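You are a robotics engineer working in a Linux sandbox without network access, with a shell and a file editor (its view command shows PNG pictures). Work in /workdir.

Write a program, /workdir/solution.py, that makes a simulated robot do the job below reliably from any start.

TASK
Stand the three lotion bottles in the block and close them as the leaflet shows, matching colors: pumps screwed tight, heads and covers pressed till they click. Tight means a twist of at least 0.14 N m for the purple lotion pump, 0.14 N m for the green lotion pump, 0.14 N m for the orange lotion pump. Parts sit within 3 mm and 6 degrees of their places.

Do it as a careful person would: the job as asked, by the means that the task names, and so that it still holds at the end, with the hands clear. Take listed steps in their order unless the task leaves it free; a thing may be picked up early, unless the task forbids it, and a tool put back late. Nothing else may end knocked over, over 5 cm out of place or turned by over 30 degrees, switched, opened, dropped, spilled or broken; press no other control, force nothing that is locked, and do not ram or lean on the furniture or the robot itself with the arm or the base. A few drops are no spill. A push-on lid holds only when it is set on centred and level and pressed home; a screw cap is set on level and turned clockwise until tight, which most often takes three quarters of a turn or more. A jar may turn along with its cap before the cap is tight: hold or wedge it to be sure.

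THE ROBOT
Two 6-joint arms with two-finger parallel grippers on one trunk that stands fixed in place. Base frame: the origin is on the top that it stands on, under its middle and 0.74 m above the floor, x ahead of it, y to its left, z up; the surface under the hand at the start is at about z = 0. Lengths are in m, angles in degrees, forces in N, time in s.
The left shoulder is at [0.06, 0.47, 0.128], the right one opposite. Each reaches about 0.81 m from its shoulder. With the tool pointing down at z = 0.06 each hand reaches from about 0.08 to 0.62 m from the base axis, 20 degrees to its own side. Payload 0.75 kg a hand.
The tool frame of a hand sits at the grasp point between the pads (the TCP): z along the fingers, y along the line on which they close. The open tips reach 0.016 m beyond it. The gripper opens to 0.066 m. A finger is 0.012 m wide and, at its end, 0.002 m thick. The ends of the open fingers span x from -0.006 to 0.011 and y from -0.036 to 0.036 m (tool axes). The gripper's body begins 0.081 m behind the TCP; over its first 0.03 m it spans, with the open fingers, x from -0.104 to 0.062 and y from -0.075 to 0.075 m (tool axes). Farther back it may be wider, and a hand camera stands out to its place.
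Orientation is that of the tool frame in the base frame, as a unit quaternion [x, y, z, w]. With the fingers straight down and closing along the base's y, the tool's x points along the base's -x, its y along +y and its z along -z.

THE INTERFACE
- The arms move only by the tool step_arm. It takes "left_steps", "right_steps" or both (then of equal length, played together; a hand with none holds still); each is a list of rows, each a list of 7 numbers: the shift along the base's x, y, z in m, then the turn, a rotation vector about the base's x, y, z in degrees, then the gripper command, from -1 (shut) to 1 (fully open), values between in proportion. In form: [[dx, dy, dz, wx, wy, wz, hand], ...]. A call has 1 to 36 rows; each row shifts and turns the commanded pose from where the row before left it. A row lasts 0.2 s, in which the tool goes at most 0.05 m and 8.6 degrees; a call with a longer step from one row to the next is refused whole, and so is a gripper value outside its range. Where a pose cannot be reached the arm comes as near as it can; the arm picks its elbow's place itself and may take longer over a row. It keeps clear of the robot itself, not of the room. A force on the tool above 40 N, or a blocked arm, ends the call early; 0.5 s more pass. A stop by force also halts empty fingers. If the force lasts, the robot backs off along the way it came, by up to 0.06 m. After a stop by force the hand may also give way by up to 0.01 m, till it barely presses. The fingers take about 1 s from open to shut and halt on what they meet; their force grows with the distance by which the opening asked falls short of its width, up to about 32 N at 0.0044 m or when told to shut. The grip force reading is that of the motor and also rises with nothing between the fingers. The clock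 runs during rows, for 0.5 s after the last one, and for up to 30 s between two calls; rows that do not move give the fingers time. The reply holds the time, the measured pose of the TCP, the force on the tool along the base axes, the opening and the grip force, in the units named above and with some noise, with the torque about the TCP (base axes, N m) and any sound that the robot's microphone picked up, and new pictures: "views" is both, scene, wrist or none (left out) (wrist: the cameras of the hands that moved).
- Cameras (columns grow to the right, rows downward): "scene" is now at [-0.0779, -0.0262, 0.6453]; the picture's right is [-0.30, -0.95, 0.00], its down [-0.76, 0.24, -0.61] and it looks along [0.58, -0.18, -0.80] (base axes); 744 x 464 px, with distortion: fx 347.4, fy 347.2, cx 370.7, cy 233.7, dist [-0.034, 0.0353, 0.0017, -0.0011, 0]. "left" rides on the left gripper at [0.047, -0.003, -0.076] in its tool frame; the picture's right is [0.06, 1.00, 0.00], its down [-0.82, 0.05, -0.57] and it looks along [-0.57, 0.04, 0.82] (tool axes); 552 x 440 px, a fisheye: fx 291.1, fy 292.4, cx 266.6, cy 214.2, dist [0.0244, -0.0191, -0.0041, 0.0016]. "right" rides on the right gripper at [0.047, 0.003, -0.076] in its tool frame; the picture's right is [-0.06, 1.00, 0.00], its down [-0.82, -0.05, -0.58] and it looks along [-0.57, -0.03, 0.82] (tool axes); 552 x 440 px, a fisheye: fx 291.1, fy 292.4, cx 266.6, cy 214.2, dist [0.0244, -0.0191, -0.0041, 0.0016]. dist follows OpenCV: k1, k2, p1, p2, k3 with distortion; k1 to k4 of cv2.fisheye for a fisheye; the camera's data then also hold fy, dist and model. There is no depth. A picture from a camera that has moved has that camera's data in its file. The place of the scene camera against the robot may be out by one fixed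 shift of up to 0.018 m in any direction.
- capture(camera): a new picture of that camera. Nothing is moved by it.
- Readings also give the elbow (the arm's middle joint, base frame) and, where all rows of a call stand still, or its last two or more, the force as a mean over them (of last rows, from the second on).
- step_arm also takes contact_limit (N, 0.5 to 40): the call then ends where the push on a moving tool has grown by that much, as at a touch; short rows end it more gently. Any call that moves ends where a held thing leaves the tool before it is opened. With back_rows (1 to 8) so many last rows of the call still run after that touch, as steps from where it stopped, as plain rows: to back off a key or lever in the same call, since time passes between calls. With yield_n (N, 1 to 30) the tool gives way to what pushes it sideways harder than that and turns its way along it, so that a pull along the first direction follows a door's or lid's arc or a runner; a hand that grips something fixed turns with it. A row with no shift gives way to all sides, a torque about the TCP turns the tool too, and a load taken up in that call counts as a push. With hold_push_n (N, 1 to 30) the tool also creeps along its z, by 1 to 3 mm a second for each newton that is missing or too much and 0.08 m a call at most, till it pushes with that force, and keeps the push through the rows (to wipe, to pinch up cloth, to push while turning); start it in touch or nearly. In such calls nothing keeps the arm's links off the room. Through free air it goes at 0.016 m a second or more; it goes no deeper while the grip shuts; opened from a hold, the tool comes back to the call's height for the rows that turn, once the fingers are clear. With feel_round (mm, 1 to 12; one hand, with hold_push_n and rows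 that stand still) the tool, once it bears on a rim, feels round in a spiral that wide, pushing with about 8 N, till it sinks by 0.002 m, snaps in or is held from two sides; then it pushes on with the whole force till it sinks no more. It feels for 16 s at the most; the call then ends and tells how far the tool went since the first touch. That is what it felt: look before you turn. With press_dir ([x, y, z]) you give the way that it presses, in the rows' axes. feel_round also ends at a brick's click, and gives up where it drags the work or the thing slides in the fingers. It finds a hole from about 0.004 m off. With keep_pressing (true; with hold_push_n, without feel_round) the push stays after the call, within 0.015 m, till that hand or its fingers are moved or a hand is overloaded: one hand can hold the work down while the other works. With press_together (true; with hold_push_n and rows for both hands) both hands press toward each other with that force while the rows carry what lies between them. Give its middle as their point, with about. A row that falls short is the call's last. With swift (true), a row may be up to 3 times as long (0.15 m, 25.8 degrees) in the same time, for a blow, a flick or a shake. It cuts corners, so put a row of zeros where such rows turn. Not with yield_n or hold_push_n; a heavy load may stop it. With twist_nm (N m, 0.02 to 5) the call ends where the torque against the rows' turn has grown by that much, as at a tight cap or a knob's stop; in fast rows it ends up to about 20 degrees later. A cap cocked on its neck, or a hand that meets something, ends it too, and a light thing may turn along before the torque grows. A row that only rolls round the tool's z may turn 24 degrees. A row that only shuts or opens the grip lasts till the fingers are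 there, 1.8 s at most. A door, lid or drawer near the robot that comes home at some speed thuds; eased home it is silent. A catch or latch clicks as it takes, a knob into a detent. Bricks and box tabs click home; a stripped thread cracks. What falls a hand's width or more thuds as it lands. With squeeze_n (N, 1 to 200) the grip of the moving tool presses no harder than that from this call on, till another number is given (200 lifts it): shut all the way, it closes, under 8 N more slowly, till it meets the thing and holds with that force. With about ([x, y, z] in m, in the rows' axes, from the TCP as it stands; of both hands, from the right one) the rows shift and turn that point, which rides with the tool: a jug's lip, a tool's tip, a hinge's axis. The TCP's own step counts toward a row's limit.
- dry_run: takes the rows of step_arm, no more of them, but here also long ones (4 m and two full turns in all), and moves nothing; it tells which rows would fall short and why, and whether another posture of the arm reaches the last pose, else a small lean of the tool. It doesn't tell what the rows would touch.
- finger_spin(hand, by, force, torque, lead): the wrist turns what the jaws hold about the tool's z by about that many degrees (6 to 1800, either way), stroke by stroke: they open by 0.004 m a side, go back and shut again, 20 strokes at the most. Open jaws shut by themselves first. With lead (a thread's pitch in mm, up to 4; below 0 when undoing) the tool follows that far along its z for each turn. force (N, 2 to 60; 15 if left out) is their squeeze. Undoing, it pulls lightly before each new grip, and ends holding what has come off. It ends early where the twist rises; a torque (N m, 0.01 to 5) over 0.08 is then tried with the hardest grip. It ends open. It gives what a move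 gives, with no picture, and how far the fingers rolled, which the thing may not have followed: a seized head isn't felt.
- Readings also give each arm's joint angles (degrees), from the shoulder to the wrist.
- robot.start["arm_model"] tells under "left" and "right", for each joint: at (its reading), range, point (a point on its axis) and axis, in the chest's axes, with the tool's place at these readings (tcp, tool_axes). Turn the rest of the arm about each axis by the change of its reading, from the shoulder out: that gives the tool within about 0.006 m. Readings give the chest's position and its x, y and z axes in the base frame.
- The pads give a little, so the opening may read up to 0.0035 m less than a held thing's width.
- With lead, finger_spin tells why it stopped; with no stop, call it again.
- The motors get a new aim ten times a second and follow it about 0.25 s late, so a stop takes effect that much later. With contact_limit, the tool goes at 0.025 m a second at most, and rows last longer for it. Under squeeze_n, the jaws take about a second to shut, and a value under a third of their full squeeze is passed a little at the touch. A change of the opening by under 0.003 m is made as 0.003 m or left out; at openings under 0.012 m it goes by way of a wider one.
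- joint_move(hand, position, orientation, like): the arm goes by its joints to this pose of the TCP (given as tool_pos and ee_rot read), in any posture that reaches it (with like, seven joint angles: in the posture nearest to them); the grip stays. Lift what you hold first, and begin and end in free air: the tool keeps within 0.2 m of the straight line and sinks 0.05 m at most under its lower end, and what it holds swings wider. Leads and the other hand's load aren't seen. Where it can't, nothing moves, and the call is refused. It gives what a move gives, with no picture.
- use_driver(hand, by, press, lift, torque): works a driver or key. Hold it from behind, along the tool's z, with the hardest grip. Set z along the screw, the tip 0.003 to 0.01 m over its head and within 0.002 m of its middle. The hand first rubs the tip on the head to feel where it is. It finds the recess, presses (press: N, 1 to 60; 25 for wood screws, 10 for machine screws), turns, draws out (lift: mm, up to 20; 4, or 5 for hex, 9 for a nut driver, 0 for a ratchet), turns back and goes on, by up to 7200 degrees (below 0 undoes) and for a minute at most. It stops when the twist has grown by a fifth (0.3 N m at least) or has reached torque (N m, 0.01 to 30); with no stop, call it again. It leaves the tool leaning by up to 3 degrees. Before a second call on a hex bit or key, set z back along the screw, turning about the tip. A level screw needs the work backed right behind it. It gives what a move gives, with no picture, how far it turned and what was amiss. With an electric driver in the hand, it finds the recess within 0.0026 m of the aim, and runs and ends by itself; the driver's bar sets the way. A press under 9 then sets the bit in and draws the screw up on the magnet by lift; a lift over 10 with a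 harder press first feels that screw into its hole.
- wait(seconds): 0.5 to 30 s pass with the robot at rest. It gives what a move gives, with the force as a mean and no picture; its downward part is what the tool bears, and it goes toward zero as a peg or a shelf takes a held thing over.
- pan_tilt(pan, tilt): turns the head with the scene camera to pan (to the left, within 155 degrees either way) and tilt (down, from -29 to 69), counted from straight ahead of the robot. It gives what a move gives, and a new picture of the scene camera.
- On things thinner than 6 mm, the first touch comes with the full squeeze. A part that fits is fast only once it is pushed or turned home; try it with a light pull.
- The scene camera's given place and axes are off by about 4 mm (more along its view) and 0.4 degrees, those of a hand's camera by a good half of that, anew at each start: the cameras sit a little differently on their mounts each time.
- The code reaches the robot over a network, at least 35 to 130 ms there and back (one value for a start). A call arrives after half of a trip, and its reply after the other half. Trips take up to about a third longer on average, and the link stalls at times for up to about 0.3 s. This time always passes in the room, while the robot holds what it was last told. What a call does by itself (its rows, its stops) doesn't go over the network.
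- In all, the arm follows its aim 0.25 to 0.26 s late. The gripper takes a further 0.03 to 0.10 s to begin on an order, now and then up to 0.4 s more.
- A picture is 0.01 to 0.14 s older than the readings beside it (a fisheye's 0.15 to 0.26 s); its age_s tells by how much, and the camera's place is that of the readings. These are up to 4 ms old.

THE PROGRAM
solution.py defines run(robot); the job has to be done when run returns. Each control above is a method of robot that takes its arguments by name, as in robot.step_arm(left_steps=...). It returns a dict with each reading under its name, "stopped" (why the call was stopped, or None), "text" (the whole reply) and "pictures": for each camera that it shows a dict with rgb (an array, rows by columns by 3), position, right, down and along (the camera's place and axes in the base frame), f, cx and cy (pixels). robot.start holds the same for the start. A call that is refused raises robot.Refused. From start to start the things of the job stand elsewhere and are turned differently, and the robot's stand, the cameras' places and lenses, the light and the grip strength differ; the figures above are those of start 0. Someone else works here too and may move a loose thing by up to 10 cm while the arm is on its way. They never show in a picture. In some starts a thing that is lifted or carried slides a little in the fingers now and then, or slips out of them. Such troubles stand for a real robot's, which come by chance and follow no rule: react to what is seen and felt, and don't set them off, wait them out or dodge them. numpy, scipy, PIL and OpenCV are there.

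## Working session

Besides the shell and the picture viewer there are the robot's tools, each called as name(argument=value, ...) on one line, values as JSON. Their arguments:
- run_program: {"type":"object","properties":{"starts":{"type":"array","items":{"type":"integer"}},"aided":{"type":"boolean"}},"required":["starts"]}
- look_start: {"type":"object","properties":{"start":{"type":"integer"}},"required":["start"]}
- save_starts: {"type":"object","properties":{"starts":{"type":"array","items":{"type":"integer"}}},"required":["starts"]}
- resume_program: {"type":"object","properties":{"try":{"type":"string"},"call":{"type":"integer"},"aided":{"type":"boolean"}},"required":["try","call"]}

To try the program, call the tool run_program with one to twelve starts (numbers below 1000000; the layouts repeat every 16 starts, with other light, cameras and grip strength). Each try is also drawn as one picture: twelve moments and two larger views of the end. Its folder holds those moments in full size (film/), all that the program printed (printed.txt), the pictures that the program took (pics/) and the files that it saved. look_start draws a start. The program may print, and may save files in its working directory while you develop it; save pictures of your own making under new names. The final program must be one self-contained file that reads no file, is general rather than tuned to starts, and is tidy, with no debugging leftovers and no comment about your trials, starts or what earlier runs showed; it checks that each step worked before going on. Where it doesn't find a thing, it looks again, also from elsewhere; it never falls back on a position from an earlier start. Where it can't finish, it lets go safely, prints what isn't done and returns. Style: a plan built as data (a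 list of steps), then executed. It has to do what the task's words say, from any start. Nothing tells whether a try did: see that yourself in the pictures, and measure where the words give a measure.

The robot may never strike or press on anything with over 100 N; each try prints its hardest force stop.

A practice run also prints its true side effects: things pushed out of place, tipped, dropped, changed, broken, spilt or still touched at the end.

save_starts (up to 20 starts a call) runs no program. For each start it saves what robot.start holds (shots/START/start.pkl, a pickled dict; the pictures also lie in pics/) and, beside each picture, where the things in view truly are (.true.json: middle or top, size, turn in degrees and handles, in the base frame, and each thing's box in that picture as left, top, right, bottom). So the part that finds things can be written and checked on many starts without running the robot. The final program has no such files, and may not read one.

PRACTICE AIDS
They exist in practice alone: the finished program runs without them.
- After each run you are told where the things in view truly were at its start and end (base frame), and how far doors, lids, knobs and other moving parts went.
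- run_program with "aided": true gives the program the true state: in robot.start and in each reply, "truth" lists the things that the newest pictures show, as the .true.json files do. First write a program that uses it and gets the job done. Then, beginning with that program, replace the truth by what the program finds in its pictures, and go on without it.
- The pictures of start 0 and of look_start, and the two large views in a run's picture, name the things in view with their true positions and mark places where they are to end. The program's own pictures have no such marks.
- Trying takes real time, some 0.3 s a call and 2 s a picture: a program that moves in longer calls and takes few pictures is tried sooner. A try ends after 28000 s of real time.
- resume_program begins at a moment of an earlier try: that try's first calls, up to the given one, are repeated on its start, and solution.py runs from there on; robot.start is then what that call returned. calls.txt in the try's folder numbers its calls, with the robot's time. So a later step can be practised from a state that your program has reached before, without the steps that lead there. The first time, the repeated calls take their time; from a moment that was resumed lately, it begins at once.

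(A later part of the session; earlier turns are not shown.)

```bash
cd /workdir && sed -n 1,420p src/g_steps.py
```

```text
# ---------------------------------------------------------------- the job

@dataclass
class Seat:
    """Where a kind of part ends, and how it gets there. All heights but the first count from that place."""
    height: float  # of its origin over the pocket's floor
    loose: float  # where it rests before it is fastened
    entry: float  # where it can catch on a rim
    clear: float  # where it is free of what is below
    lean: float  # the most that the hand may lean, in degrees
    push: float  # the force with which it is set on
    base: str  # the part that it goes on


SEATS = {"bottle": Seat(0.035, 0.0, 0.0238, 0.038, 46, 5, None),
         "pump": Seat(0.07955, 0.005, 0.01475, 0.085, 61, 5, "bottle"),
         "head": Seat(0.1093, 0.002, 0.0065, 0.026, 46, 14, "pump"),
         "cover": Seat(0.1058, 0.002, 0.006, 0.042, 46, 14, "head")}
RECIPE = (("bottle", ("place",)), ("pump", ("place", "screw")), ("head", ("place", "press")), ("cover", ("place", "press")))
TWIST, PITCH, MOST_PRESS = 0.2, 0.0033, 32
TRIES, ROUNDS = 6, 24

PARK = (0.30, 0.42, 0.25, 0, 0)
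SURVEY = np.array([(0.22, 0.28, 0.22, -25, 0), (0.36, 0.36, 0.19, -90, 12), (0.47, 0.27, 0.19, -140, -12),
                   (0.42, 0.12, 0.19, -175, -15), (0.40, 0.16, 0.19, -15, -8), (0.25, 0.04, 0.19, 35, -10),
                   (0.30, 0.14, 0.20, 75, -10), (0.12, 0.16, 0.20, 80, 0), (0.15, 0.12, 0.21, -75, 10),
                   (0.25, 0.26, 0.20, -178, -5)])
UNSEEN = box((0.3, 0, 0), (0.32, 0.45, 0.145))


def mirrored(hand, x, y, z, yaw, lean):
    """A tool pose given for the left arm, for either arm."""
    return pose((x, -SIDE[hand] * y, z), downward(-SIDE[hand] * yaw * DEG, lean * DEG))


@dataclass
class Hold:
    """A part in a hand; `grip` is its pose in the tool's axes."""
    arm: Arm
    part: Part
    grip: np.ndarray
    width: float


@dataclass
class Step:
    action: str
    part: Part


class Job:
    def __init__(self, robot):
        self.link, self.calibration = Link(robot), Calibration()
        self.arms = {hand: Arm(self.link, hand, self.calibration) for hand in HANDS}
        self.parts = {(colour, kind): Part(colour, kind) for kind in SHAPES for colour in COLOURS}
        self.hold, self.chance = None, np.random.default_rng(0)

    # ------------------------------------------------------------ what stands where

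    def other(self, arm):
        return next(a for a in self.arms.values() if a is not arm)

    def base(self, part):
        return self.parts.get((part.colour, SEATS[part.kind].base))

    def seat_pose(self, part, above=0.0):
        return self.calibration.place("block") @ pose(POCKETS[part.colour] + (SEATS[part.kind].height + above) * Z)

    def seat(self, part):
        seat = SEATS[part.kind]
        return Site(self.seat_pose(part, seat.loose), np.array([(seat.clear - seat.loose) * Z]), seat.lean * DEG, True)

    def over_seat(self, part):
        """How high the part stands over its final place; infinite if it is anywhere else."""
        if part.T is None:
            return np.inf
        miss = inv(self.seat_pose(part)) @ part.T
        straight = miss[2, 2] > np.cos(9 * DEG) and (part.shape.round or miss[0, 0] > np.cos(6 * DEG))
        return miss[2, 3] if straight and norm(miss[:2, 3]) < 0.004 and miss[2, 3] > -0.004 else np.inf

    def is_set_on(self, part):
        seat = SEATS[part.kind]
        return self.over_seat(part) < (seat.loose + seat.entry) / 2

    def part_solids(self, *without):
        return [s for part in self.parts.values() if part not in without for s in part.solids]

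    def solids(self, *without):
        return self.calibration.solids() + self.part_solids(*without)

    def planner(self, part, extra=()):
        stand = [Solid(s.T, s.half + 0.008 * (s.half[2] > 0.05), True) for s in STAND]
        obstacles = [*self.calibration.solids(["block", "rack", "leaflet"]), *self.part_solids(part), *stand, *WALLS, *extra]
        parked = {hand: arm_solids(other, mirrored(other, *PARK)) for hand, other in zip(HANDS, HANDS[::-1])}
        return Planner(self.calibration, part, obstacles, parked, self.chance if part.failures else None)

    # ------------------------------------------------------------ moving and looking

    def travel(self, arm, T, extra=()):
        """Takes the hand, with what it holds, through free air to T."""
        balls, held = hand_balls(round(max(arm.opening, arm.width), 3)), []
        if self.hold and self.hold.arm is arm:
            held, own = [self.hold.part], self.hold.part.shape.balls
            balls = np.vstack([balls, np.c_[carry(self.hold.grip, own[:, :3]), own[:, 3]]])
        other = self.other(arm)
        solids = [TABLE, *STAND, *WALLS, *self.solids(*held), *arm_solids(other.hand, other.pose), *extra]
        for margin in (0.022, 0.014, 0.008, 0.004) if np.isfinite(arm.joints(T)).all() else ():
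            path = free_path(arm, arm.joints(T), balls, solids, self.chance, margin)
            if path is not None:
                return arm.follow(path)
        raise Trouble(f"the {arm.hand} arm has no free way")

    def park(self, arm, extra=()):
        T = mirrored(arm.hand, *PARK)
        if norm(arm.pose[:3, 3] - T[:3, 3]) > 0.03:
            arm.opening = min(arm.opening, arm.width)
            self.travel(arm, T, extra)

    def call_in(self, hand):
        """The arm of this hand, with the other one out of its way."""
        self.park(self.other(self.arms[hand]))
        return self.arms[hand]

    @contextlib.contextmanager
    def block_measured(self):
        """Lets the parts that stand in the block go along with it while its place is measured."""
        riders, before = [p for p in self.parts.values() if self.is_set_on(p)], self.calibration.place("block")
        yield
        for part in riders:
            part.T = self.seat_pose(part) if part.done else self.calibration.place("block") @ inv(before) @ part.T

    def look(self, arm):
        """Takes a picture with the arm's camera and refines the calibration by it."""
        view = arm.take_picture()
        view.screens = arm_solids(self.other(arm).hand, self.other(arm).pose)
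        if self.hold:
            self.hold.part.T = arm.pose @ self.hold.grip
        self.calibration.drift(arm.hand)
        with self.block_measured():
            view.met = self.calibration.update(view, self.part_solids())
        view.to_arm = self.calibration.camera(view) @ inv(view.T)
        self.calibration.balance(view)
        return view

    def watch(self, arm):
        """Takes a picture, in which block and rack have to be where they were."""
        view = self.look(arm)
        for name in ("block", "rack"):
            if len(view.met[name]) >= 40 and view.met[name].mean() < 0.25:
                raise Trouble(f"the {name} is not where it was")
        return view

    def refit(self, part, view, prior):
        """Corrects the part's pose by a picture; the part has to be near if that place is in plain sight."""
        solids = self.solids(part)
        T, quality = fit(part, part.T, [view], solids, prior)
        if quality < 0.5 and not self.is_set_on(part):
            nearby = [shifted(part.T, rot(Z * turn) @ X * far) for turn in ANGLES[::6] for far in (0.007, 0.014)]
            there, better = max((fit(part, start, [view], solids, prior) for start in nearby), key=lambda f: f[1])
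            T, quality = (there, better) if better > max(quality + 0.15, 0.5) else (T, quality)
        self.note("refit", part, T, quality)
        if quality > 0.33:
            part.T = T
        elif (outline(part, part.T, view, solids)[:, 9:11] == 0).all(1).sum() >= 12:
            raise Trouble(f"the {part} is not where it should be")

    def check_hold(self, view):
        """Measures how the part sits in the fingers. Returns how far it has slid, at its ends."""
        hold, part = self.hold, self.hold.part
        if abs(hold.arm.width + 0.001 - hold.width) > 0.004:
            raise Trouble(f"the {part} is not in the fingers")
        tool, solids = inv(view.to_arm) @ hold.arm.pose, self.solids(part)

        def fit_from(slide, turn, shift):
            prior = spread((1, turn, 1), (shift, 0.0008, shift), tool[:3, :3])
            return fit(part, tool @ pose(slide) @ hold.grip, [view], solids, prior, (0.004, 0.003, 0.002, 0.0012, 0.0006))

        T, quality = fit_from(0 * X, 1.5, 0.0015)
        slid, better = max((fit_from(rot(Y * way) @ X * 0.005, 10, 0.005) for way in ANGLES[::6]), key=lambda f: f[1])
        self.note("hold", part, T, quality, tool @ hold.grip)
        if better > max(quality + 0.1, 0.35):
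            T = slid
            self.note("hold", part, slid, better, tool @ hold.grip)
        ends = np.outer([part.shape.bottom, part.shape.top], Z)
        before, hold.grip = hold.grip, inv(tool) @ T
        return norm(carry(hold.grip, ends) - carry(before, ends)).max()

    def look_at(self, part, side):
        hand, tool = self.planner(part).viewpoint(side)
        arm = self.call_in(hand)
        arm.opening = FULL_OPENING
        self.travel(arm, tool)
        return self.look(arm)

    def survey(self, anew):
        """Looks over the whole table with the head, then with each hand; `anew` shifts the viewpoints."""
        for arm in self.arms.values():
            self.park(arm, [UNSEEN])
        pan = 4 + anew * self.chance.uniform(-4, 4)
        overview = View("scene", self.link.call("pan_tilt", pan=pan, tilt=54)["pictures"]["scene"])
        self.calibration.balance(overview)
        with self.block_measured():
            for name in FIXTURES:
                if not (self.calibration.confirm_fixture(overview, name) or self.calibration.find_fixture(overview, name)):
                    raise Trouble(f"the {name} was not found")
        views = [overview]
        for arm in self.arms.values():
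            arm.opening = FULL_OPENING
            for stop in SURVEY + anew * self.chance.uniform(-1, 1, SURVEY.shape) * [0.025, 0.04, 0, 12, 4]:
                with contextlib.suppress(Trouble):
                    self.travel(arm, mirrored(arm.hand, *stop), [UNSEEN])
                    views.append(self.look(arm))
            self.park(arm, [UNSEEN])
        for view in views:
            self.calibration.update(view, keep=False)
            self.calibration.balance(view)
        self.find(self.review(views), views)

    def review(self, views):
        """Confirms the parts that are known, from the top of each bottle down. Returns the others."""
        lost = []
        for colour in COLOURS:
            capped = False
            for part in (self.parts[colour, kind] for kind in reversed(SHAPES)):
                if not (capped and part.done) and not self.confirm(part, views):
                    part.T, part.done = None, False
                    lost.append(part)
                capped |= self.is_set_on(part)
        return lost

    def confirm(self, part, views):
        """Whether the part is still about where it was last; refines its pose."""
        if part.T is None:
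            return False
        T, quality = fit_again(part, part.T, views, self.solids(part))
        self.note("confirm", part, T, quality)
        part.T = T
        part.done &= self.is_set_on(part)
        return quality > (0.4 if part.done else 0.5)

    def find(self, parts, views):
        """Searches for the parts; looks closely at those whose pose, label or open end is in doubt."""
        for closer in (True, False):
            for part in parts:
                part.T = None
            find_parts({part: self.seat_pose(part, SEATS[part.kind].loose) for part in parts}, views, self.solids())
            vague = [p for p in parts if closer and p.T is not None and p.quality < 0.55]
            for part, way in itertools.product(vague, ANGLES[::16]):
                with contextlib.suppress(Trouble):
                    views.append(self.look_at(part, rot(Z * way) @ unit(X + Z)))
            if not vague:
                break
        for part in parts:
            part.T = part.T if part.quality > 0.4 else None
        for part in (p for p in parts if p.T is not None):
            faces = [-Z, Z] if part.shape.round else [-X, X, -Y, Y]
            for side in [part.T[:3, :3] @ face for face in faces]:
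                if orient(part, views, self.solids(part)) < 0.6 and side[2] > -0.5:
                    with contextlib.suppress(Trouble):
                        views.append(self.look_at(part, side))
            self.note("found", part, part.T, part.quality, orient(part, views, self.solids(part)))

    # ------------------------------------------------------------ handling

    def aim(self, arm, part, tool, opening):
        """Takes the open hand to before the part. Returns the tool pose, corrected by a look from there."""
        arm.opening = opening
        self.travel(arm, withdrawn(part.shape, tool))
        view, before = self.watch(arm), part.T
        self.refit(part, view, spread((0.7, 0.7, 5) if part.upright else (2, 2, 5), (0.003, 0.003, 0.001)))
        return view.to_arm @ part.T @ inv(before) @ tool

    def reach_for(self, arm, part, tool):
        near = withdrawn(part.shape, tool, 0.6)
        arm.move(near)
        arm.settle(near, 0.0015, 0.003, 2)
        arm.move(withdrawn(part.shape, tool, 0.04), 0.005)
        arm.settle(tool, 0.001, 0.0012)

    def grip(self, arm, part, width):
        arm.set_jaws(0, squeeze_n=part.shape.squeeze)
        if abs(arm.width + 0.001 - width) > 0.003:
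            raise Trouble(f"the fingers did not close on the {part} as they should")

    def pick(self, part, direct=True):
        """Lifts the part with the grasp that its route begins with. Returns the site to take it to."""
        for _ in range(3):
            site, grasp, goal = self.planner(part).route(self.seat(part), direct)
            arm, part.T = self.call_in(grasp.hand), site.T
            tool = self.aim(arm, part, grasp.tool, grasp.opening)
            if norm(tool[:3, 3] - grasp.tool[:3, 3]) < 0.005:
                break
        else:
            raise Trouble(f"the {part} does not keep still")
        self.reach_for(arm, part, tool)
        self.grip(arm, part, grasp.width)
        tool = arm.pose
        grip = inv(tool) @ part.T
        grip[1, 3] -= carry(grip, grip[:3, 2] @ (PAD_MIDDLE * X + 0.01 * Z - grip[:3, 3]) * Z)[1]
        self.hold, arm.load = Hold(arm, part, grip, grasp.width), part.shape.weight
        for shift in site.way_out:
            arm.move(shifted(tool, shift), 0.006)
        self.check_hold(self.look(arm))
        return goal if np.isfinite(self.planner(part).release(self.hold, goal).cost) else self.spare_site()

    def spare_site(self):
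        """The free spot on which the held part can best be set down."""
        planner = self.planner(self.hold.part)
        sites = planner.stations()
        costs = [planner.release(self.hold, site).cost for site in sites]
        if not np.isfinite(costs).any():
            raise Trouble(f"there is no room for the {self.hold.part}")
        return sites[np.argmin(costs)]

    def carry_to(self, site):
        """Takes the held part to above a site. Returns how to leave it there, and the view from above."""
        hold = self.hold
        for _ in range(3):
            release = self.planner(hold.part).release(hold, site)
            if not np.isfinite(release.cost):
                break
            placed = release.tool @ hold.grip
            self.travel(hold.arm, shifted(release.tool, site.way_out[-1]))
            view = self.watch(hold.arm)
            if self.check_hold(view) < 0.005:
                release.tool = placed @ inv(hold.grip)
                return release, view
        raise Trouble(f"the {hold.part} sits badly in the fingers")

    def lower(self, arm, tool, above):
        """Goes straight down to a height over a tool pose, and arrives there going down."""
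        arm.move(pose((*tool[:2, 3], arm.pose[2, 3] - 0.003), tool[:3, :3]), 0.003)
        arm.move(shifted(tool, (above + 0.006) * Z), 0.006)
        arm.settle(shifted(tool, (above + 0.005) * Z), 0.0006, 0.0015)
        arm.move(shifted(tool, above * Z), 0.002)

    def let_go(self, opening):
        """Opens the hand, draws it back and sees where the part has come to rest."""
        arm, part = self.hold.arm, self.hold.part
        part.T, tool = arm.pose @ self.hold.grip, arm.pose
        arm.set_jaws(opening)
        self.hold, arm.load = None, 0.0
        arm.move(withdrawn(part.shape, tool))
        return self.look(arm)

    def set_down(self, site):
        part = self.hold.part
        release, _ = self.carry_to(site)
        self.lower(self.hold.arm, release.tool, 0.0)
        placed = release.tool @ self.hold.grip
        view = self.let_go(release.opening)
        part.T = placed
        self.refit(part, view, spread((2, 2, 8), (0.006, 0.006, 0.001)))

    def set_on(self, site):
        """Puts the held part into its pocket, or onto the part below it, feeling for the fit."""
        arm, part = self.hold.arm, self.hold.part
        seat, base, snaps = SEATS[part.kind], self.base(part), self.link.snaps
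        for _ in range(3):
            release, view = self.carry_to(site)
            target = self.seat_pose(part, seat.loose)
            if base:
                with contextlib.suppress(Trouble):
                    self.refit(base, view, spread(0.5, (0.001, 0.001, 0.0005)))
                target = shifted(target, (base.middle - self.seat_pose(base)[:3, 3]) * [1, 1, 0])
            tool = view.to_arm @ target @ inv(site.T) @ release.tool
            self.lower(arm, tool, seat.entry - seat.loose + 0.002)
            reply = arm.push(seat.push, feel_round=3)
            clicked = self.link.snaps > snaps
            self.note("felt", part, arm.pose, 0, tool, reply)
            if clicked or arm.pose[2, 3] - tool[2, 3] < (seat.entry - seat.loose) / 2:
                break
            arm.move(shifted(arm.pose, site.way_out[-1] - (seat.entry - seat.loose) * Z), 0.006)
        else:
            raise Trouble(f"the {part} does not go in")
        view = self.let_go(release.opening)
        part.T = self.seat_pose(part, 0 if clicked else seat.loose)
        self.refit(part, view, spread(2, (0.001, 0.001, 0.006)))
        if not self.is_set_on(part):
            raise Trouble(f"the {part} does not sit right")
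        part.done = clicked or base is None

    def recover(self):
        """Sets down what a hand holds, and takes both hands out of the way."""
        hold = self.hold
        if hold and hold.arm.width > 0.002:
            with contextlib.suppress(Trouble):
                self.put_away(hold)
        self.hold = None
        for arm in self.arms.values():
            arm.load = 0.0
            with contextlib.suppress(Trouble):
                if arm.opening == 0 and arm.width > 0.002:
                    arm.set_jaws(min(arm.width + 0.012, FULL_OPENING))
                if arm.pose[2, 3] < 0.17:
                    arm.move(arm.pose @ pose(-0.04 * Z))

    def put_away(self, hold):
        release = self.planner(hold.part).release(hold, self.spare_site())
        self.travel(hold.arm, shifted(release.tool, 0.035 * Z))
        hold.arm.move(release.tool, 0.003, may_stop=True)
        self.let_go(release.opening)

    # ------------------------------------------------------------ the steps of the plan

    def set_aside(self, part):
        """Moves a part to a free spot while it can still be reached."""
        self.set_down(self.pick(part, direct=False))

    def place(self, part):
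        for _ in range(5):
            if self.is_set_on(part):
                part.done |= part.kind == "bottle"
                return
            site = self.pick(part)
            (self.set_on if site.seat else self.set_down)(site)
        raise Trouble(f"the {part} did not get to its place")
```

```bash
cd /workdir && sed -n 420,540p src/g_steps.py; cat dev/notes.py dev/tail.py
```

```text
    def stroke(self, part):
        """Grips the pump and turns it as far as the wrist goes. Returns the angle, and whether the twist stopped it."""
        hand, tools = self.planner(part).stroke(np.r_[part.middle[:2], self.seat_pose(part)[2, 3]])
        arm, width, height = self.call_in(hand), part.shape.grips[0][2], tools[0, 2, 3]
        aimed = self.aim(arm, part, tools[0], width + 0.016)
        self.reach_for(arm, part, pose((*aimed[:2, 3], height), tools[0, :3, :3]))
        self.grip(arm, part, width)
        path = arm.pose @ inv(tools[0]) @ tools
        reply = arm.trace(path[1:], may_stop=True, twist_nm=TWIST)
        angle = norm(arm.pose[:3, 0] - path[:, :3, 0]).argmin() * (ANGLES[1] - ANGLES[0])
        self.note("stroke", part, arm.pose, angle / DEG, path[round(angle / DEG / 7.5)], reply)
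        arm.set_jaws(width + 0.016)
        arm.move(withdrawn(part.shape, arm.pose))
        part.T = shifted(part.T, -min(PITCH * angle / (2 * np.pi), self.over_seat(part)) * Z)
        self.refit(part, self.watch(arm), spread(1, (0.0015, 0.0015, 0.004)))
        if not self.is_set_on(part):
            raise Trouble(f"the {part} does not sit right")
        return angle, bool(reply["stopped"])

    def screw(self, part):
        """Turns the pump clockwise, stroke by stroke, until it resists the full twist again and again."""
        turned, stalls = 0.0, 0
        while stalls < (2 if turned > 2.5 * np.pi else 3):
            if turned > 7 * np.pi:
                raise Trouble(f"the {part} does not tighten")
            angle, stopped = self.stroke(part)
            turned, stalls = turned + angle, stopped * (1 + stalls * (angle < 30 * DEG))
        if self.over_seat(part) > 0.0025:
            raise Trouble(f"the {part} is not screwed down")
        part.done = True

    def press(self, part):
        """Presses on the part with shut fingers, harder each time, until it clicks."""
        if part.done:
            return
        site = Site(pose(part.middle), np.array([0.02 * Z]), 31 * DEG, True)
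        tips = np.array([grasp_pose((part.shape.top + 0.001, 0), 0, lean) for lean in ANGLES[20:29]])
        grasp = self.planner(part).choose(site, (site.T @ about_axis(part.shape) @ tips[:, None]).reshape(-1, 4, 4), 0)
        if not np.isfinite(grasp.cost):
            raise Trouble(f"no hand can press the {part}")
        arm, snaps = self.call_in(grasp.hand), self.link.snaps
        arm.opening = 0
        self.travel(arm, shifted(grasp.tool, 0.025 * Z))
        self.lower(arm, grasp.tool, 0.002)
        for force in (15, 23, MOST_PRESS):
            if self.link.snaps == snaps:
                self.note("press", part, arm.pose, force, grasp.tool, arm.push(force, 12))
        arm.move(shifted(arm.pose, 0.04 * Z))
        arm.set_jaws(FULL_OPENING)
        self.refit(part, self.look(arm), spread(1, (0.0007, 0.0007, 0.006)))
        if self.link.snaps == snaps and self.over_seat(part) > 0.0012:
            raise Trouble(f"the {part} did not click")
        part.done = True

    def note(self, *things):
        pass

    # ------------------------------------------------------------ the plan

    def in_the_way(self):
        """The loose parts that will be much harder to take once the bottles stand in the block."""
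        bottles = [p for p in self.parts.values() if p.kind == "bottle" and not p.done]
        standing = [s.placed(self.seat_pose(p)) for p in bottles for s in p.shape.solids]
        near = [p for p in self.parts.values() if p.kind != "bottle" and p.T is not None and not self.is_set_on(p)
                and any(s.distance(p.middle) < 0.1 for s in standing)]
        return [p for p in near if self.planner(p, standing).difficulty > max(self.planner(p).difficulty + 0.4, 0.9)]

    def is_due(self, part):
        """Whether the part is still to be done, and neither it nor a part below it has been given up."""
        base = self.base(part)
        return not part.done and part.failures < TRIES and (base is None or base.done or self.is_due(base))

    def plan(self):
        """The steps that are left, in the leaflet's order; within a kind, the easiest part goes first."""
        steps = [Step("set_aside", part) for part in self.in_the_way() if part.failures < 2]
        for kind, actions in RECIPE:
            parts = [p for p in self.parts.values() if p.kind == kind and self.is_due(p)]
            parts.sort(key=lambda p: (p.failures, 9 if p.T is None else self.planner(p).difficulty))
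            steps += [Step(action, part) for part in parts for action in actions]
        return steps

    def execute(self, steps):
        for step in steps:
            try:
                if step.part.T is None:
                    raise Trouble(f"the {step.part} was not found")
                self.note("step", step.part, step.action)
                getattr(self, step.action)(step.part)
            except Trouble:
                step.part.failures += 1
                raise

    def work(self):
        """Looks, plans and acts until a last look shows that nothing is left to do."""
        for attempt in range(ROUNDS):
            try:
                self.survey(anew=attempt > 0)
                steps = self.plan()
                if not steps:
                    break
                self.execute(steps)
            except Trouble as trouble:
                print(f"Looking again: {trouble}.")
                self.recover()
        for arm in self.arms.values():
            with contextlib.suppress(Trouble):
                self.park(arm)
        left = [str(part) for part in self.parts.values() if not part.done]
        print("Not done: " + ", ".join(left) + "." if left else "All three bottles are closed.")


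def run(robot):
    Job(robot).work()


def install_notes(out, count, keep=None):
    import builtins
    def f(v, k=1e3): return "[" + " ".join("%.1f" % x for x in np.asarray(v) * k) + "]"
    def tw(A, B): t = twist_between(A, B); return f(t[3:]) + f(t[:3], 1 / DEG)
    def say(*a): builtins.print(count(), *a, file=out)
    def note(self, what, part, *a):
        if keep: keep(self, what, part, *a)
        t = "t%.0f" % self.link.state["time"]
        if what == "step": say(t, "=====", a[0], part)
        elif what in ("refit", "confirm"): say(what, part, "q%.2f" % a[1], tw(part.T, a[0]))
        elif what == "found": say(what, part, "q%.2f m%.1f" % (a[1], a[2]), f(part.middle), "tilt %.0f" % (np.arccos(min(part.T[2, 2], 1)) / DEG))
        elif what == "hold": R = pose(turn=self.hold.arm.pose[:3, :3].T); say(what, part, "q%.2f" % a[1], "tool axes", tw(R @ a[2], R @ a[0]), "w%.1f" % (self.hold.arm.width * 1e3))
        else:
            r = a[3]; h = [h for h in HANDS if norm(self.arms[h].pose[:3, 3] - a[0][:3, 3]) < .03][0]
            say(t, what, part, "%.0f" % a[1], tw(a[2], a[0]), "F", r[h + "_force"], "T", r[h + "_torque"], "heard", r.get("heard"), "|", str(r["stopped"])[:150])
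    Job.note = note
    def wrapm(cls, name, after):
        old = getattr(cls, "_" + name, None) or getattr(cls, name); setattr(cls, "_" + name, old)
        def g(self, *a, **k):
            n = count()
            try: r = old(self, *a, **k)
            except Trouble as e:
                say("   trouble in", name, ":", e); raise
            after(self, r, count() - n, *a, **k); return r
        setattr(cls, name, g)
    L = lambda T: "%.0f" % (np.sign(-T[2, 0]) * np.arccos(min(1, -T[2, 2])) / DEG)
    wrapm(Arm, "settle", lambda s, r, n, T, *a, **k: say("   settle", n, tw(T, s.pose)))
    wrapm(Arm, "move", lambda s, r, n, T, *a, **k: say("   move", tw(T, s.pose), r[s.hand + "_force"]))
    wrapm(Job, "travel", lambda s, r, n, arm, T, *a, **k: say("   travel", arm.hand, f(T[:3, 3]), tw(T, arm.pose)))
    wrapm(Job, "look", lambda s, v, n, arm: say("   look", int(v.aligned), " ".join("%s %d/%d" % (k[:2], m.sum(), len(m)) for k, m in v.met.items() if len(m)), "stray", tw(arm.pose, v.to_arm @ arm.pose)))
    wrapm(Planner, "route", lambda s, r, n, *a, **k: say("route", s.part, r[1].hand, "lean", L(r[1].tool), "w%.0f o%.0f c%.2f" % (r[1].width * 1e3, r[1].opening * 1e3, r[1].cost), "slide" * (len(r[0].way_out) > 1), "-> seat" if r[2].seat else "-> " + f(r[2].T[:3, 3]) + " up%.0f" % r[2].T[2, 2]))
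    wrapm(Job, "carry_to", lambda s, r, n, site: say("release lean", L(r[0].tool), "c%.2f" % r[0].cost, "q", f(s.hold.arm.q, 1 / DEG)))
    wrapm(Job, "execute", lambda *a, **k: None); wrapm(Job, "survey", lambda *a, **k: say("##### surveyed"))
    wrapm(Planner, "stroke", lambda s, r, n, *a: say("strokeplan", r[0], "lean", L(r[1][0]), "count", len(r[1])))


# ---- dev only
import pickle as _pickle, traceback as _tb, time as _time, sys as _sys, zlib as _zlib
_OUT = None
class _Rec:
    def __init__(s, robot):
        s.r = robot; s.Refused = robot.Refused; s.start = robot.start; s.log = [("start", {}, s.strip(robot.start))]
    def strip(s, r):
        r = dict(r); r["pictures"] = {c: {k: v for k, v in p.items() if k != "rgb"} for c, p in (r.get("pictures") or {}).items()}; return r
    def __getattr__(s, name):
        def f(**kw):
            try: r = getattr(s.r, name)(**kw)
            except s.r.Refused as e:
                s.log.append((name, kw, {"refused": str(e)})); raise
            s.log.append((name, kw, s.strip(r)))
            if len(s.log) % 100 == 0: s.save()
            return r
        return f
    def save(s): _pickle.dump(s.log, open("log.pkl", "wb"))
_run = run
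def run(robot):
    global _OUT
    rec = _Rec(robot); _OUT = open("dbg.txt", "w", buffering=1)
    cases, raw = [], {}
    count = {c: len([1 for p in [robot.start] if c in p["pictures"]]) for c in ("left", "right", "scene")}
    _init, _fit = View.__init__, fit
    def init(s, c, p, q=None):
        _init(s, c, p, q); s.key = (c, sum(c in r.get("pictures", {}) for _, _, r in rec.log) - 1); s.picture = {k: v for k, v in p.items() if k != "rgb"}
    View.__init__ = init
    S = lambda l: [(s.T, s.half, s.round, s.colour) for s in l]
    def V(v):
        raw[v.key] = dict(camera=v.camera, picture=v.picture, q=v.q, usable=_zlib.compress(np.packbits(v.usable).tobytes()), white=v.white, screens=S(v.screens)); return v.key, v.T
    def fit2(part, T, vs, solids, prior, *a):
        r = _fit(part, T, vs, solids, prior, *a); f = _sys._getframe(1).f_code.co_name
        if f in ("refit", "confirm") or f == "fit_from" and _sys._getframe(2).f_code.co_name == "check_hold":
            cases.append(dict(call=len(rec.log) - 1, what=f, colour=part.colour, kind=part.kind, T=T, views=[V(v) for v in vs], solids=S(solids), prior=prior, result=r))
        return r
    globals()["fit"] = fit2
    states = []
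    def keep(job, what, part, *a):
        if what == "step": states.append((len(rec.log) - 1, a[0], str(part), job.calibration.x.copy(), job.calibration.P.astype(np.float32), [(p.colour, p.kind, p.T, p.done) for p in job.parts.values()]))
    install_notes(_OUT, lambda: len(rec.log) - 1, keep)
    try: _run(rec)
    except Exception: _tb.print_exc(); _tb.print_exc(file=_OUT)
    finally: rec.save(); _pickle.dump((cases, raw, states), open("cases.pkl", "wb")); print("cpu %.0f calls %d" % (_time.process_time(), len(rec.log)))
```

```bash
cd /workdir && cat src/c_fixtures.py
```

```text
# ---------------------------------------------------------------- block, board, rack and leaflet

TABLE = box((0.3, 0, -0.1), (1, 1, 0.1003))
BOARD_TOP, BOARD_HALF = 0.010, (0.1592, 0.3292)
POCKET_FLOOR, POCKET_TOP, POCKET_INNER, POCKET_OUTER = 0.0207, 0.0445, 0.02175, 0.0296
POCKETS = {colour: np.array([0.0082, y, POCKET_FLOOR]) for colour, y in zip(COLOURS, (0.085, 0.0, -0.085))}
PATCH_X, PATCH_HALF = -0.0358, (0.009, 0.026)
RACK_TOP = 0.0766
LEAFLET = pose(turn=rot(Y * 26.8 * DEG)) @ pose((0, 0, 0.1485))


def outline_edges(T, half, step, polarity, far_side_only=False):
    """Samples of a rectangle's edges: point, tangent, outward, polarity (+1: brighter outside), flag."""
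    rows = []
    for axis, sign in itertools.product((0, 1), (-1, 1)):
        out, tangent = sign * T[:3, axis], T[:3, 1 - axis]
        n = max(2, round(2 * half[1 - axis] / step))
        for s in (np.arange(n) + 0.5) / n * 2 - 1:
            point = T[:3, 3] + out * half[axis] + tangent * s * (half[1 - axis] - 0.002)
            rows.append([*point, *tangent, *out, polarity, far_side_only])
    return np.array(rows, float)


def block_model():
    edges = [outline_edges(pose((0, 0, POCKET_FLOOR)), (0.0496, 0.1318), 0.008, 0)]
    solids = [box((0, 0, 0.015), (0.0496, 0.1318, 0.0057))]
    wall, rise = (POCKET_OUTER - POCKET_INNER) / 2, (POCKET_TOP - POCKET_FLOOR) / 2
    for floor in POCKETS.values():
        edges += [outline_edges(pose(floor + 2 * rise * Z), [POCKET_OUTER] * 2, 0.005, 1, True),
                  outline_edges(pose(floor), [POCKET_OUTER] * 2, 0.005, 1),
                  outline_edges(pose(floor), [POCKET_INNER] * 2, 0.005, -1),
                  outline_edges(pose((PATCH_X, *floor[1:])), PATCH_HALF, 0.005, 0)]
        for way in (X, -X, Y, -Y):
            half = np.where(way != 0, wall, [POCKET_OUTER, POCKET_OUTER, rise])
            solids.append(box(floor + way * (POCKET_INNER + wall) + rise * Z, half))
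    return np.vstack(edges), solids


FIXTURES = {
    "block": block_model(),
    "board": (outline_edges(pose((0, 0, BOARD_TOP)), BOARD_HALF, 0.012, -1),
              [box((0, 0, 0.0004), (*BOARD_HALF, BOARD_TOP))]),
    "rack": (np.vstack([outline_edges(pose((0, 0, RACK_TOP)), (0.115, 0.022), 0.008, 0),
                        outline_edges(pose((0, 0, BOARD_TOP + 0.002)), (0.115, 0.030), 0.012, 0)]),
             [box((0, 0, RACK_TOP - 0.002), (0.115, 0.022, 0.002)), box((0, 0, 0.011), (0.115, 0.030, 0.0015)),
              box((0.1135, 0, 0.043), (0.002, 0.022, 0.033)), box((-0.1135, 0, 0.043), (0.002, 0.022, 0.033))]),
    "leaflet": (outline_edges(LEAFLET @ pose(turn=rot(Y * 90 * DEG)), (0.1485, 0.21), 0.02, -1),
                [Solid(LEAFLET @ pose((0.02, 0, 0)), np.array([0.022, 0.21, 0.15]))]),
}


def flat_pose(place):
    return pose((place[0], place[1], 0), rot(Z * place[2]))


def place_edges(edges, T):
    turned = (edges[:, :9].reshape(-1, 3, 3) @ T[:3, :3].T).reshape(-1, 9)
    return np.c_[turned[:, :3] + T[:3, 3], turned[:, 3:], edges[:, 9:]]


def image_normals(view, edges):
    uv = view.project(edges[:, :3])
    normals = unit(view.project(edges[:, :3] + 5e-4 * edges[:, 3:6]) - uv)[:, ::-1] * [-1, 1]
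    outward = view.project(edges[:, :3] + 5e-4 * edges[:, 6:9]) - uv
    return uv, normals * np.where((outward * normals).sum(1) < 0, -1, 1)[:, None]


def edge_maps(view, size, bins=16):
    """Per direction of rising brightness: how near each pixel is to such an edge."""
    grey = np.sqrt(view.image.mean(2))
    gx, gy = cv2.Sobel(grey, -1, 1, 0) / 8, cv2.Sobel(grey, -1, 0, 1) / 8
    strength, angle = np.minimum(np.hypot(gx, gy) / 0.35, 1) * view.usable, np.arctan2(gy, gx)
    maps = []
    for k in range(bins):
        near = (strength * np.maximum(np.cos(angle - 2 * np.pi * k / bins), 0) ** 12).astype(np.float32)
        near = cv2.GaussianBlur(cv2.dilate(near, np.ones((size, size))), (0, 0), size / 2)
        maps.append((near - 0.6 * cv2.blur(near, (41, 41))) * view.usable)
    return np.array(maps)


def edge_support(view, maps, uv, normals, polarity):
    bins = len(maps)
    k = np.round(np.arctan2(normals[..., 1], normals[..., 0]) * bins / (2 * np.pi)).astype(int)
    rows = np.clip(uv[..., 1] + 0.5, 0, maps.shape[1] - 1).astype(int)
    columns = np.clip(uv[..., 0] + 0.5, 0, maps.shape[2] - 1).astype(int)
    rising, falling = maps[k % bins, rows, columns], maps[(k + bins // 2) % bins, rows, columns]
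    return np.where(polarity > 0, rising, np.where(polarity < 0, falling, np.maximum(rising, falling)))


def search_fixture(view, name, taken=()):
    """The likeliest places (x, y, yaw) of a fixture in an overview picture, best first."""
    maps, edges, cache = edge_maps(view, 3), FIXTURES[name][0][::2], {}
    cell = 0.005
    margin = int(norm(edges[:, :2]).max() / cell) + 2
    xs, ys = np.arange(0.1, 0.66, cell), np.arange(-0.4, 0.4, cell)
    grid = np.stack(np.meshgrid(xs[0] + cell * np.arange(-margin, len(xs) + margin),
                                ys[0] + cell * np.arange(-margin, len(ys) + margin), indexing="ij"), -1)

    def level(z):
        return np.dstack([grid, np.full(grid.shape[:2], z)])

    def support(edge):
        """How well the picture shows such an edge at each cell of the grid."""
        key = tuple(edge[2:10].round(3))
        if key not in cache:
            rows = np.tile(edge[:9], (grid.size // 2, 1))
            rows[:, :3] = level(edge[2]).reshape(-1, 3)
            found = edge_support(view, maps, *image_normals(view, rows), edge[9])
            found[found > 0] *= view.sees(rows[found > 0, :3], taken)
            cache[key] = found.reshape(grid.shape[:2]).astype(np.float32)
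        return cache[key]

    def window(image, offset):
        i, j = np.round(offset[:2] / cell).astype(int) + margin
        return image[i:i + len(xs), j:j + len(ys)]

    patches = {c: view.tint_at(c, view.project(level(POCKET_FLOOR))) for c in COLOURS if name == "block"}
    yaws = np.arange(*{"block": (-180, 180, 3), "leaflet": (-21, 22, 2)}.get(name, (-90, 90, 2))) * DEG
    scores = np.zeros((len(yaws), len(xs), len(ys)), np.float32)
    for score, yaw in zip(scores, yaws):
        T, rounded = flat_pose((0, 0, yaw)), flat_pose((0, 0, round(yaw * 12 / np.pi) * np.pi / 12))
        for edge, alike in zip(place_edges(edges, T), place_edges(edges, rounded)):
            score += window(support(alike), edge) / len(edges)
        for colour, along in itertools.product(patches, (-0.018, 0, 0.018)):
            score += window(patches[colour], carry(T, [PATCH_X, POCKETS[colour][1] + along, 0])) / 25
    places = []
    for _ in range(5):
        k, i, j = np.unravel_index(scores.argmax(), scores.shape)
        places.append(np.array([xs[i], ys[j], yaws[k]]))
        scores[max(k - 2, 0):k + 3, max(i - 2, 0):i + 3, max(j - 2, 0):j + 3] = -1
    return places


class Calibration:
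    """A Kalman filter over the arms' errors and the fixtures' places, fed by edges in pictures.

    Per arm: six joint offsets, a twist of its base and a twist of its camera's mount."""

    ARM = np.r_[np.array([1.5, 1, 1, 4, 3, 4]) * DEG, [0.5 * DEG] * 3, 0.008, 0.008, 0.004,
                [0.25 * DEG] * 3, [0.0025] * 3]
    STRAY = {True: np.repeat([0.08 * DEG, 0.0004], 3), False: np.repeat([1.0 * DEG, 0.014], 3)}
    START = {"left": 0, "right": 18, **{name: 36 + 3 * i for i, name in enumerate(FIXTURES)}}

    def __init__(self):
        self.x = np.zeros(36 + 3 * len(FIXTURES))
        self.P = np.diag(np.r_[self.ARM, self.ARM, np.ones(3 * len(FIXTURES))] ** 2)
        self.found = []
        self.white = {}

    def errors(self, hand, x=None):
        return (self.x if x is None else x)[self.START[hand]:][:18].reshape(3, 6)

    def base(self, hand, x=None):
        return nudged(pose(SHOULDER[hand]), self.errors(hand, x)[1]) @ pose(-SHOULDER[hand])

    def tool(self, hand, q, x=None):
        return self.base(hand, x) @ forward(hand, q + self.errors(hand, x)[0])

    def joints(self, hand, T):
        return inverse(hand, inv(self.base(hand)) @ T) - self.errors(hand)[0]

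    def camera(self, view, x=None):
        if view.camera not in HANDS:
            return view.read
        mount = nudged(np.eye(4), self.errors(view.camera, x)[2])
        return self.tool(view.camera, view.q, x) @ mount @ inv(forward(view.camera, view.q)) @ view.read

    def place(self, name, x=None):
        return flat_pose((self.x if x is None else x)[self.START[name]:])

    def put(self, name, place):
        i = slice(self.START[name], self.START[name] + 3)
        self.x[i], self.P[i], self.P[:, i] = place, 0, 0
        self.P[i, i] = np.diag([0.01, 0.01, 3 * DEG]) ** 2
        self.found = [n for n in self.found if n != name] + [name]

    def loosen(self, name, shift, turn):
        i = slice(self.START[name], self.START[name] + 3)
        self.P[i, i] += np.diag([shift, shift, turn]) ** 2

    def drift(self, hand):
        """Allows for the play in an arm's joints, and for nudges to block and rack, between two pictures."""
        joints = self.START[hand] + np.arange(6)
        self.P[joints, joints] += (0.02 * DEG) ** 2
        for name in ("block", "rack"):
            self.loosen(name, 0.0003, 0.1 * DEG)

    def solids(self, names=None, x=None):
        return [s.placed(self.place(n, x)) for n in self.found if names is None or n in names
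                for s in FIXTURES[n][1]]

    def visible_edges(self, view, x, others):
        """Edge samples in view; the last column holds their fixture's index in the state."""
        names = [n for n in self.found if n != "leaflet"]
        edges = np.vstack([np.insert(place_edges(FIXTURES[n][0], self.place(n, x)), 11, self.START[n], 1)
                           for n in names])
        facing = ((edges[:, :3] - view.eye) * edges[:, 6:9]).sum(1) < 0
        edges = edges[view.sees(edges[:, :3]) & ~(facing & (edges[:, 10] > 0))]
        return edges[view.sees(edges[:, :3], self.solids(names, x) + list(others))]

    def camera_jacobian(self, view, x):
        """Twist of the camera per unit of each state and of the picture's own stray twist."""
        J = np.c_[np.zeros((6, len(self.x))), np.eye(6)]
        if view.camera in HANDS:
            T = self.camera(view, x)
            for i in self.START[view.camera] + np.arange(18):
                J[:, i] = twist_between(T, self.camera(view, x + 1e-5 * (np.arange(len(x)) == i))) / 1e-5
        return J

    def guesses(self, view, others):
        """Twists of a poorly known camera under which the fixtures' edges line up best."""
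        edges = self.visible_edges(view, self.x, others)[::2]
        steps = np.arange(-10.5, 10.6, 1.5) * DEG
        turns = np.array([w for w in itertools.product(steps, repeat=3) if norm(np.array(w)) < 11 * DEG])
        R = Rotation.from_rotvec(turns).as_matrix()
        pivot = carry(view.T, [0, 0.08, -0.07])
        eyes = pivot + R @ (view.eye - pivot)
        uv = view.lens((edges[:, :3] - eyes[:, None]) @ (R @ view.T[:3, :3]))
        normals = image_normals(view, edges)[1]
        scores = edge_support(view, edge_maps(view, 5), uv, normals, edges[:, 9]).sum(1)
        for _ in range(4):
            i = scores.argmax()
            scores[norm(turns - turns[i]) < 2.7 * DEG] = -np.inf
            yield np.r_[turns[i], eyes[i] - view.eye]

    def align(self, view, guess, reaches, others):
        """Iterated update from one picture: state, covariance, edges and whether each was met."""
        n = len(self.x)
        prior = np.r_[self.x, np.zeros(6)]
        weight = np.diag(np.r_[np.zeros(n), self.STRAY[view.camera in HANDS] ** -2])
        weight[:n, :n] = np.linalg.inv(self.P)
        x, H, met = np.r_[self.x, guess], weight, np.zeros(0, bool)
        for reach in reaches:
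            view.T = nudged(self.camera(view, x), x[n:])
            edges = self.visible_edges(view, x, others)
            if len(edges) < 12:
                return prior, self.P, edges, np.zeros(len(edges), bool)

            def weigh(line, change, size):
                wrong = change.sum(2) * edges[:, 9:10] < 0
                return np.minimum(size * np.where(wrong, 0.1, 1), 25) * view.at(view.usable, line)

            uv, normals = image_normals(view, edges)
            offsets, strength = edge_offsets(view, uv, normals, reach, weigh)
            g, index = view.gradient(edges[:, :3], normals), edges[:, 11].astype(int)
            J = -np.c_[np.cross(edges[:, :3] - view.eye, g), g] @ self.camera_jacobian(view, x)
            rows = np.arange(len(edges))
            J[rows, index], J[rows, index + 1] = g[:, 0], g[:, 1]
            J[rows, index + 2] = g[:, 1] * (edges[:, 0] - x[index]) - g[:, 0] * (edges[:, 1] - x[index + 1])
            step = np.zeros(n + 6)
            for _ in range(3):
                miss = offsets - J @ step
                w = (strength > 4) * np.minimum(strength / 15, 1) / (1 + (miss / (0.3 * reach)) ** 2) ** 2
                w = w / (0.6 * reach) ** 2
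                H = J.T @ (J * w[:, None]) + weight
                step += np.linalg.solve(H, J.T @ (w * miss) - weight @ (x + step - prior))
            x, met = x + step, (strength > 4) & (np.abs(offsets - J @ step) < 1)
        view.T = nudged(self.camera(view, x), x[n:])
        return x, np.linalg.inv(H)[:n, :n], edges, met

    def update(self, view, others=(), keep=True):
        """Sets the view's pose from the fixtures in it. Returns the share of edges met, per fixture."""
        view.T = self.camera(view)
        J = self.camera_jacobian(view, self.x)[:, :len(self.x)]
        doubt = np.sqrt(np.trace((J @ self.P @ J.T)[:3, :3]))
        if doubt > 1.2 * DEG and len(self.visible_edges(view, self.x, others)) > 24:
            tries = [self.align(view, g, (8, 6, 4, 3, 2, 2), others) for g in list(self.guesses(view, others))]
        else:
            wide = view.camera not in HANDS or doubt > 0.4 * DEG
            tries = [self.align(view, np.zeros(6), (8, 6, 4, 3, 2, 2) if wide else (4, 3, 2), others)]
        x, P, edges, met = max(tries, key=lambda t: t[3].sum())
        view.aligned = met.sum() >= 30 and met.mean() > 0.4
        view.T = nudged(self.camera(view, x), x[-6:]) if view.aligned else self.camera(view)
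        if view.aligned and keep:
            self.x, self.P = x[:-6], (P + P.T) / 2
        return {n: met[edges[:, 11] == self.START[n]] for n in self.found}

    def balance(self, view):
        """Finds the view's colours, taking the board as white."""
        pixels = view.image[::4, ::4][view.usable[::4, ::4]]
        if "board" in self.found:
            grid = np.array(list(itertools.product(np.linspace(-1, 1, 20), np.linspace(-1, 1, 40), [0])))
            points = carry(self.place("board"), grid * [*BOARD_HALF, 0] * 0.95 + BOARD_TOP * Z)
            pixels = sample(view.image, view.project(points[view.sees(points)]))
        pixels = pixels[(pixels.min(1) > 90) & (pixels.max(1) < 250) & (pixels.min(1) > 0.7 * pixels.max(1))]
        if len(pixels) > 60:
            self.white[view.camera] = np.median(pixels / pixels.mean(1, keepdims=True), 0)
        view.find_colours(self.white.get(view.camera, np.ones(3)))

    def confirm_fixture(self, view, name):
        """Whether the overview shows a known fixture about where it was."""
        if name not in self.found or name == "leaflet":
            return name in self.found
        if name != "board":
            self.loosen(name, 0.002, DEG)
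        return self.update(view, keep=False)[name].mean() > 0.45

    def find_fixture(self, view, name):
        """Searches the overview for a fixture; the candidate whose edges are met best wins."""
        taken = self.solids(["block"]) if name == "rack" else []
        x, P, T, best = self.x.copy(), self.P.copy(), view.T, None
        for place in search_fixture(view, name, taken):
            self.x, self.P = x.copy(), P.copy()
            self.put(name, place)
            if name == "leaflet":
                return True
            met = self.update(view)[name]
            if view.aligned and (best is None or met.sum() > 1.1 * best[0]):
                best = met.sum(), self.x, self.P, view.T
        _, self.x, self.P, view.T = best or (0, x, P, T)
        if best is None:
            self.found.remove(name)
        return best is not None
```

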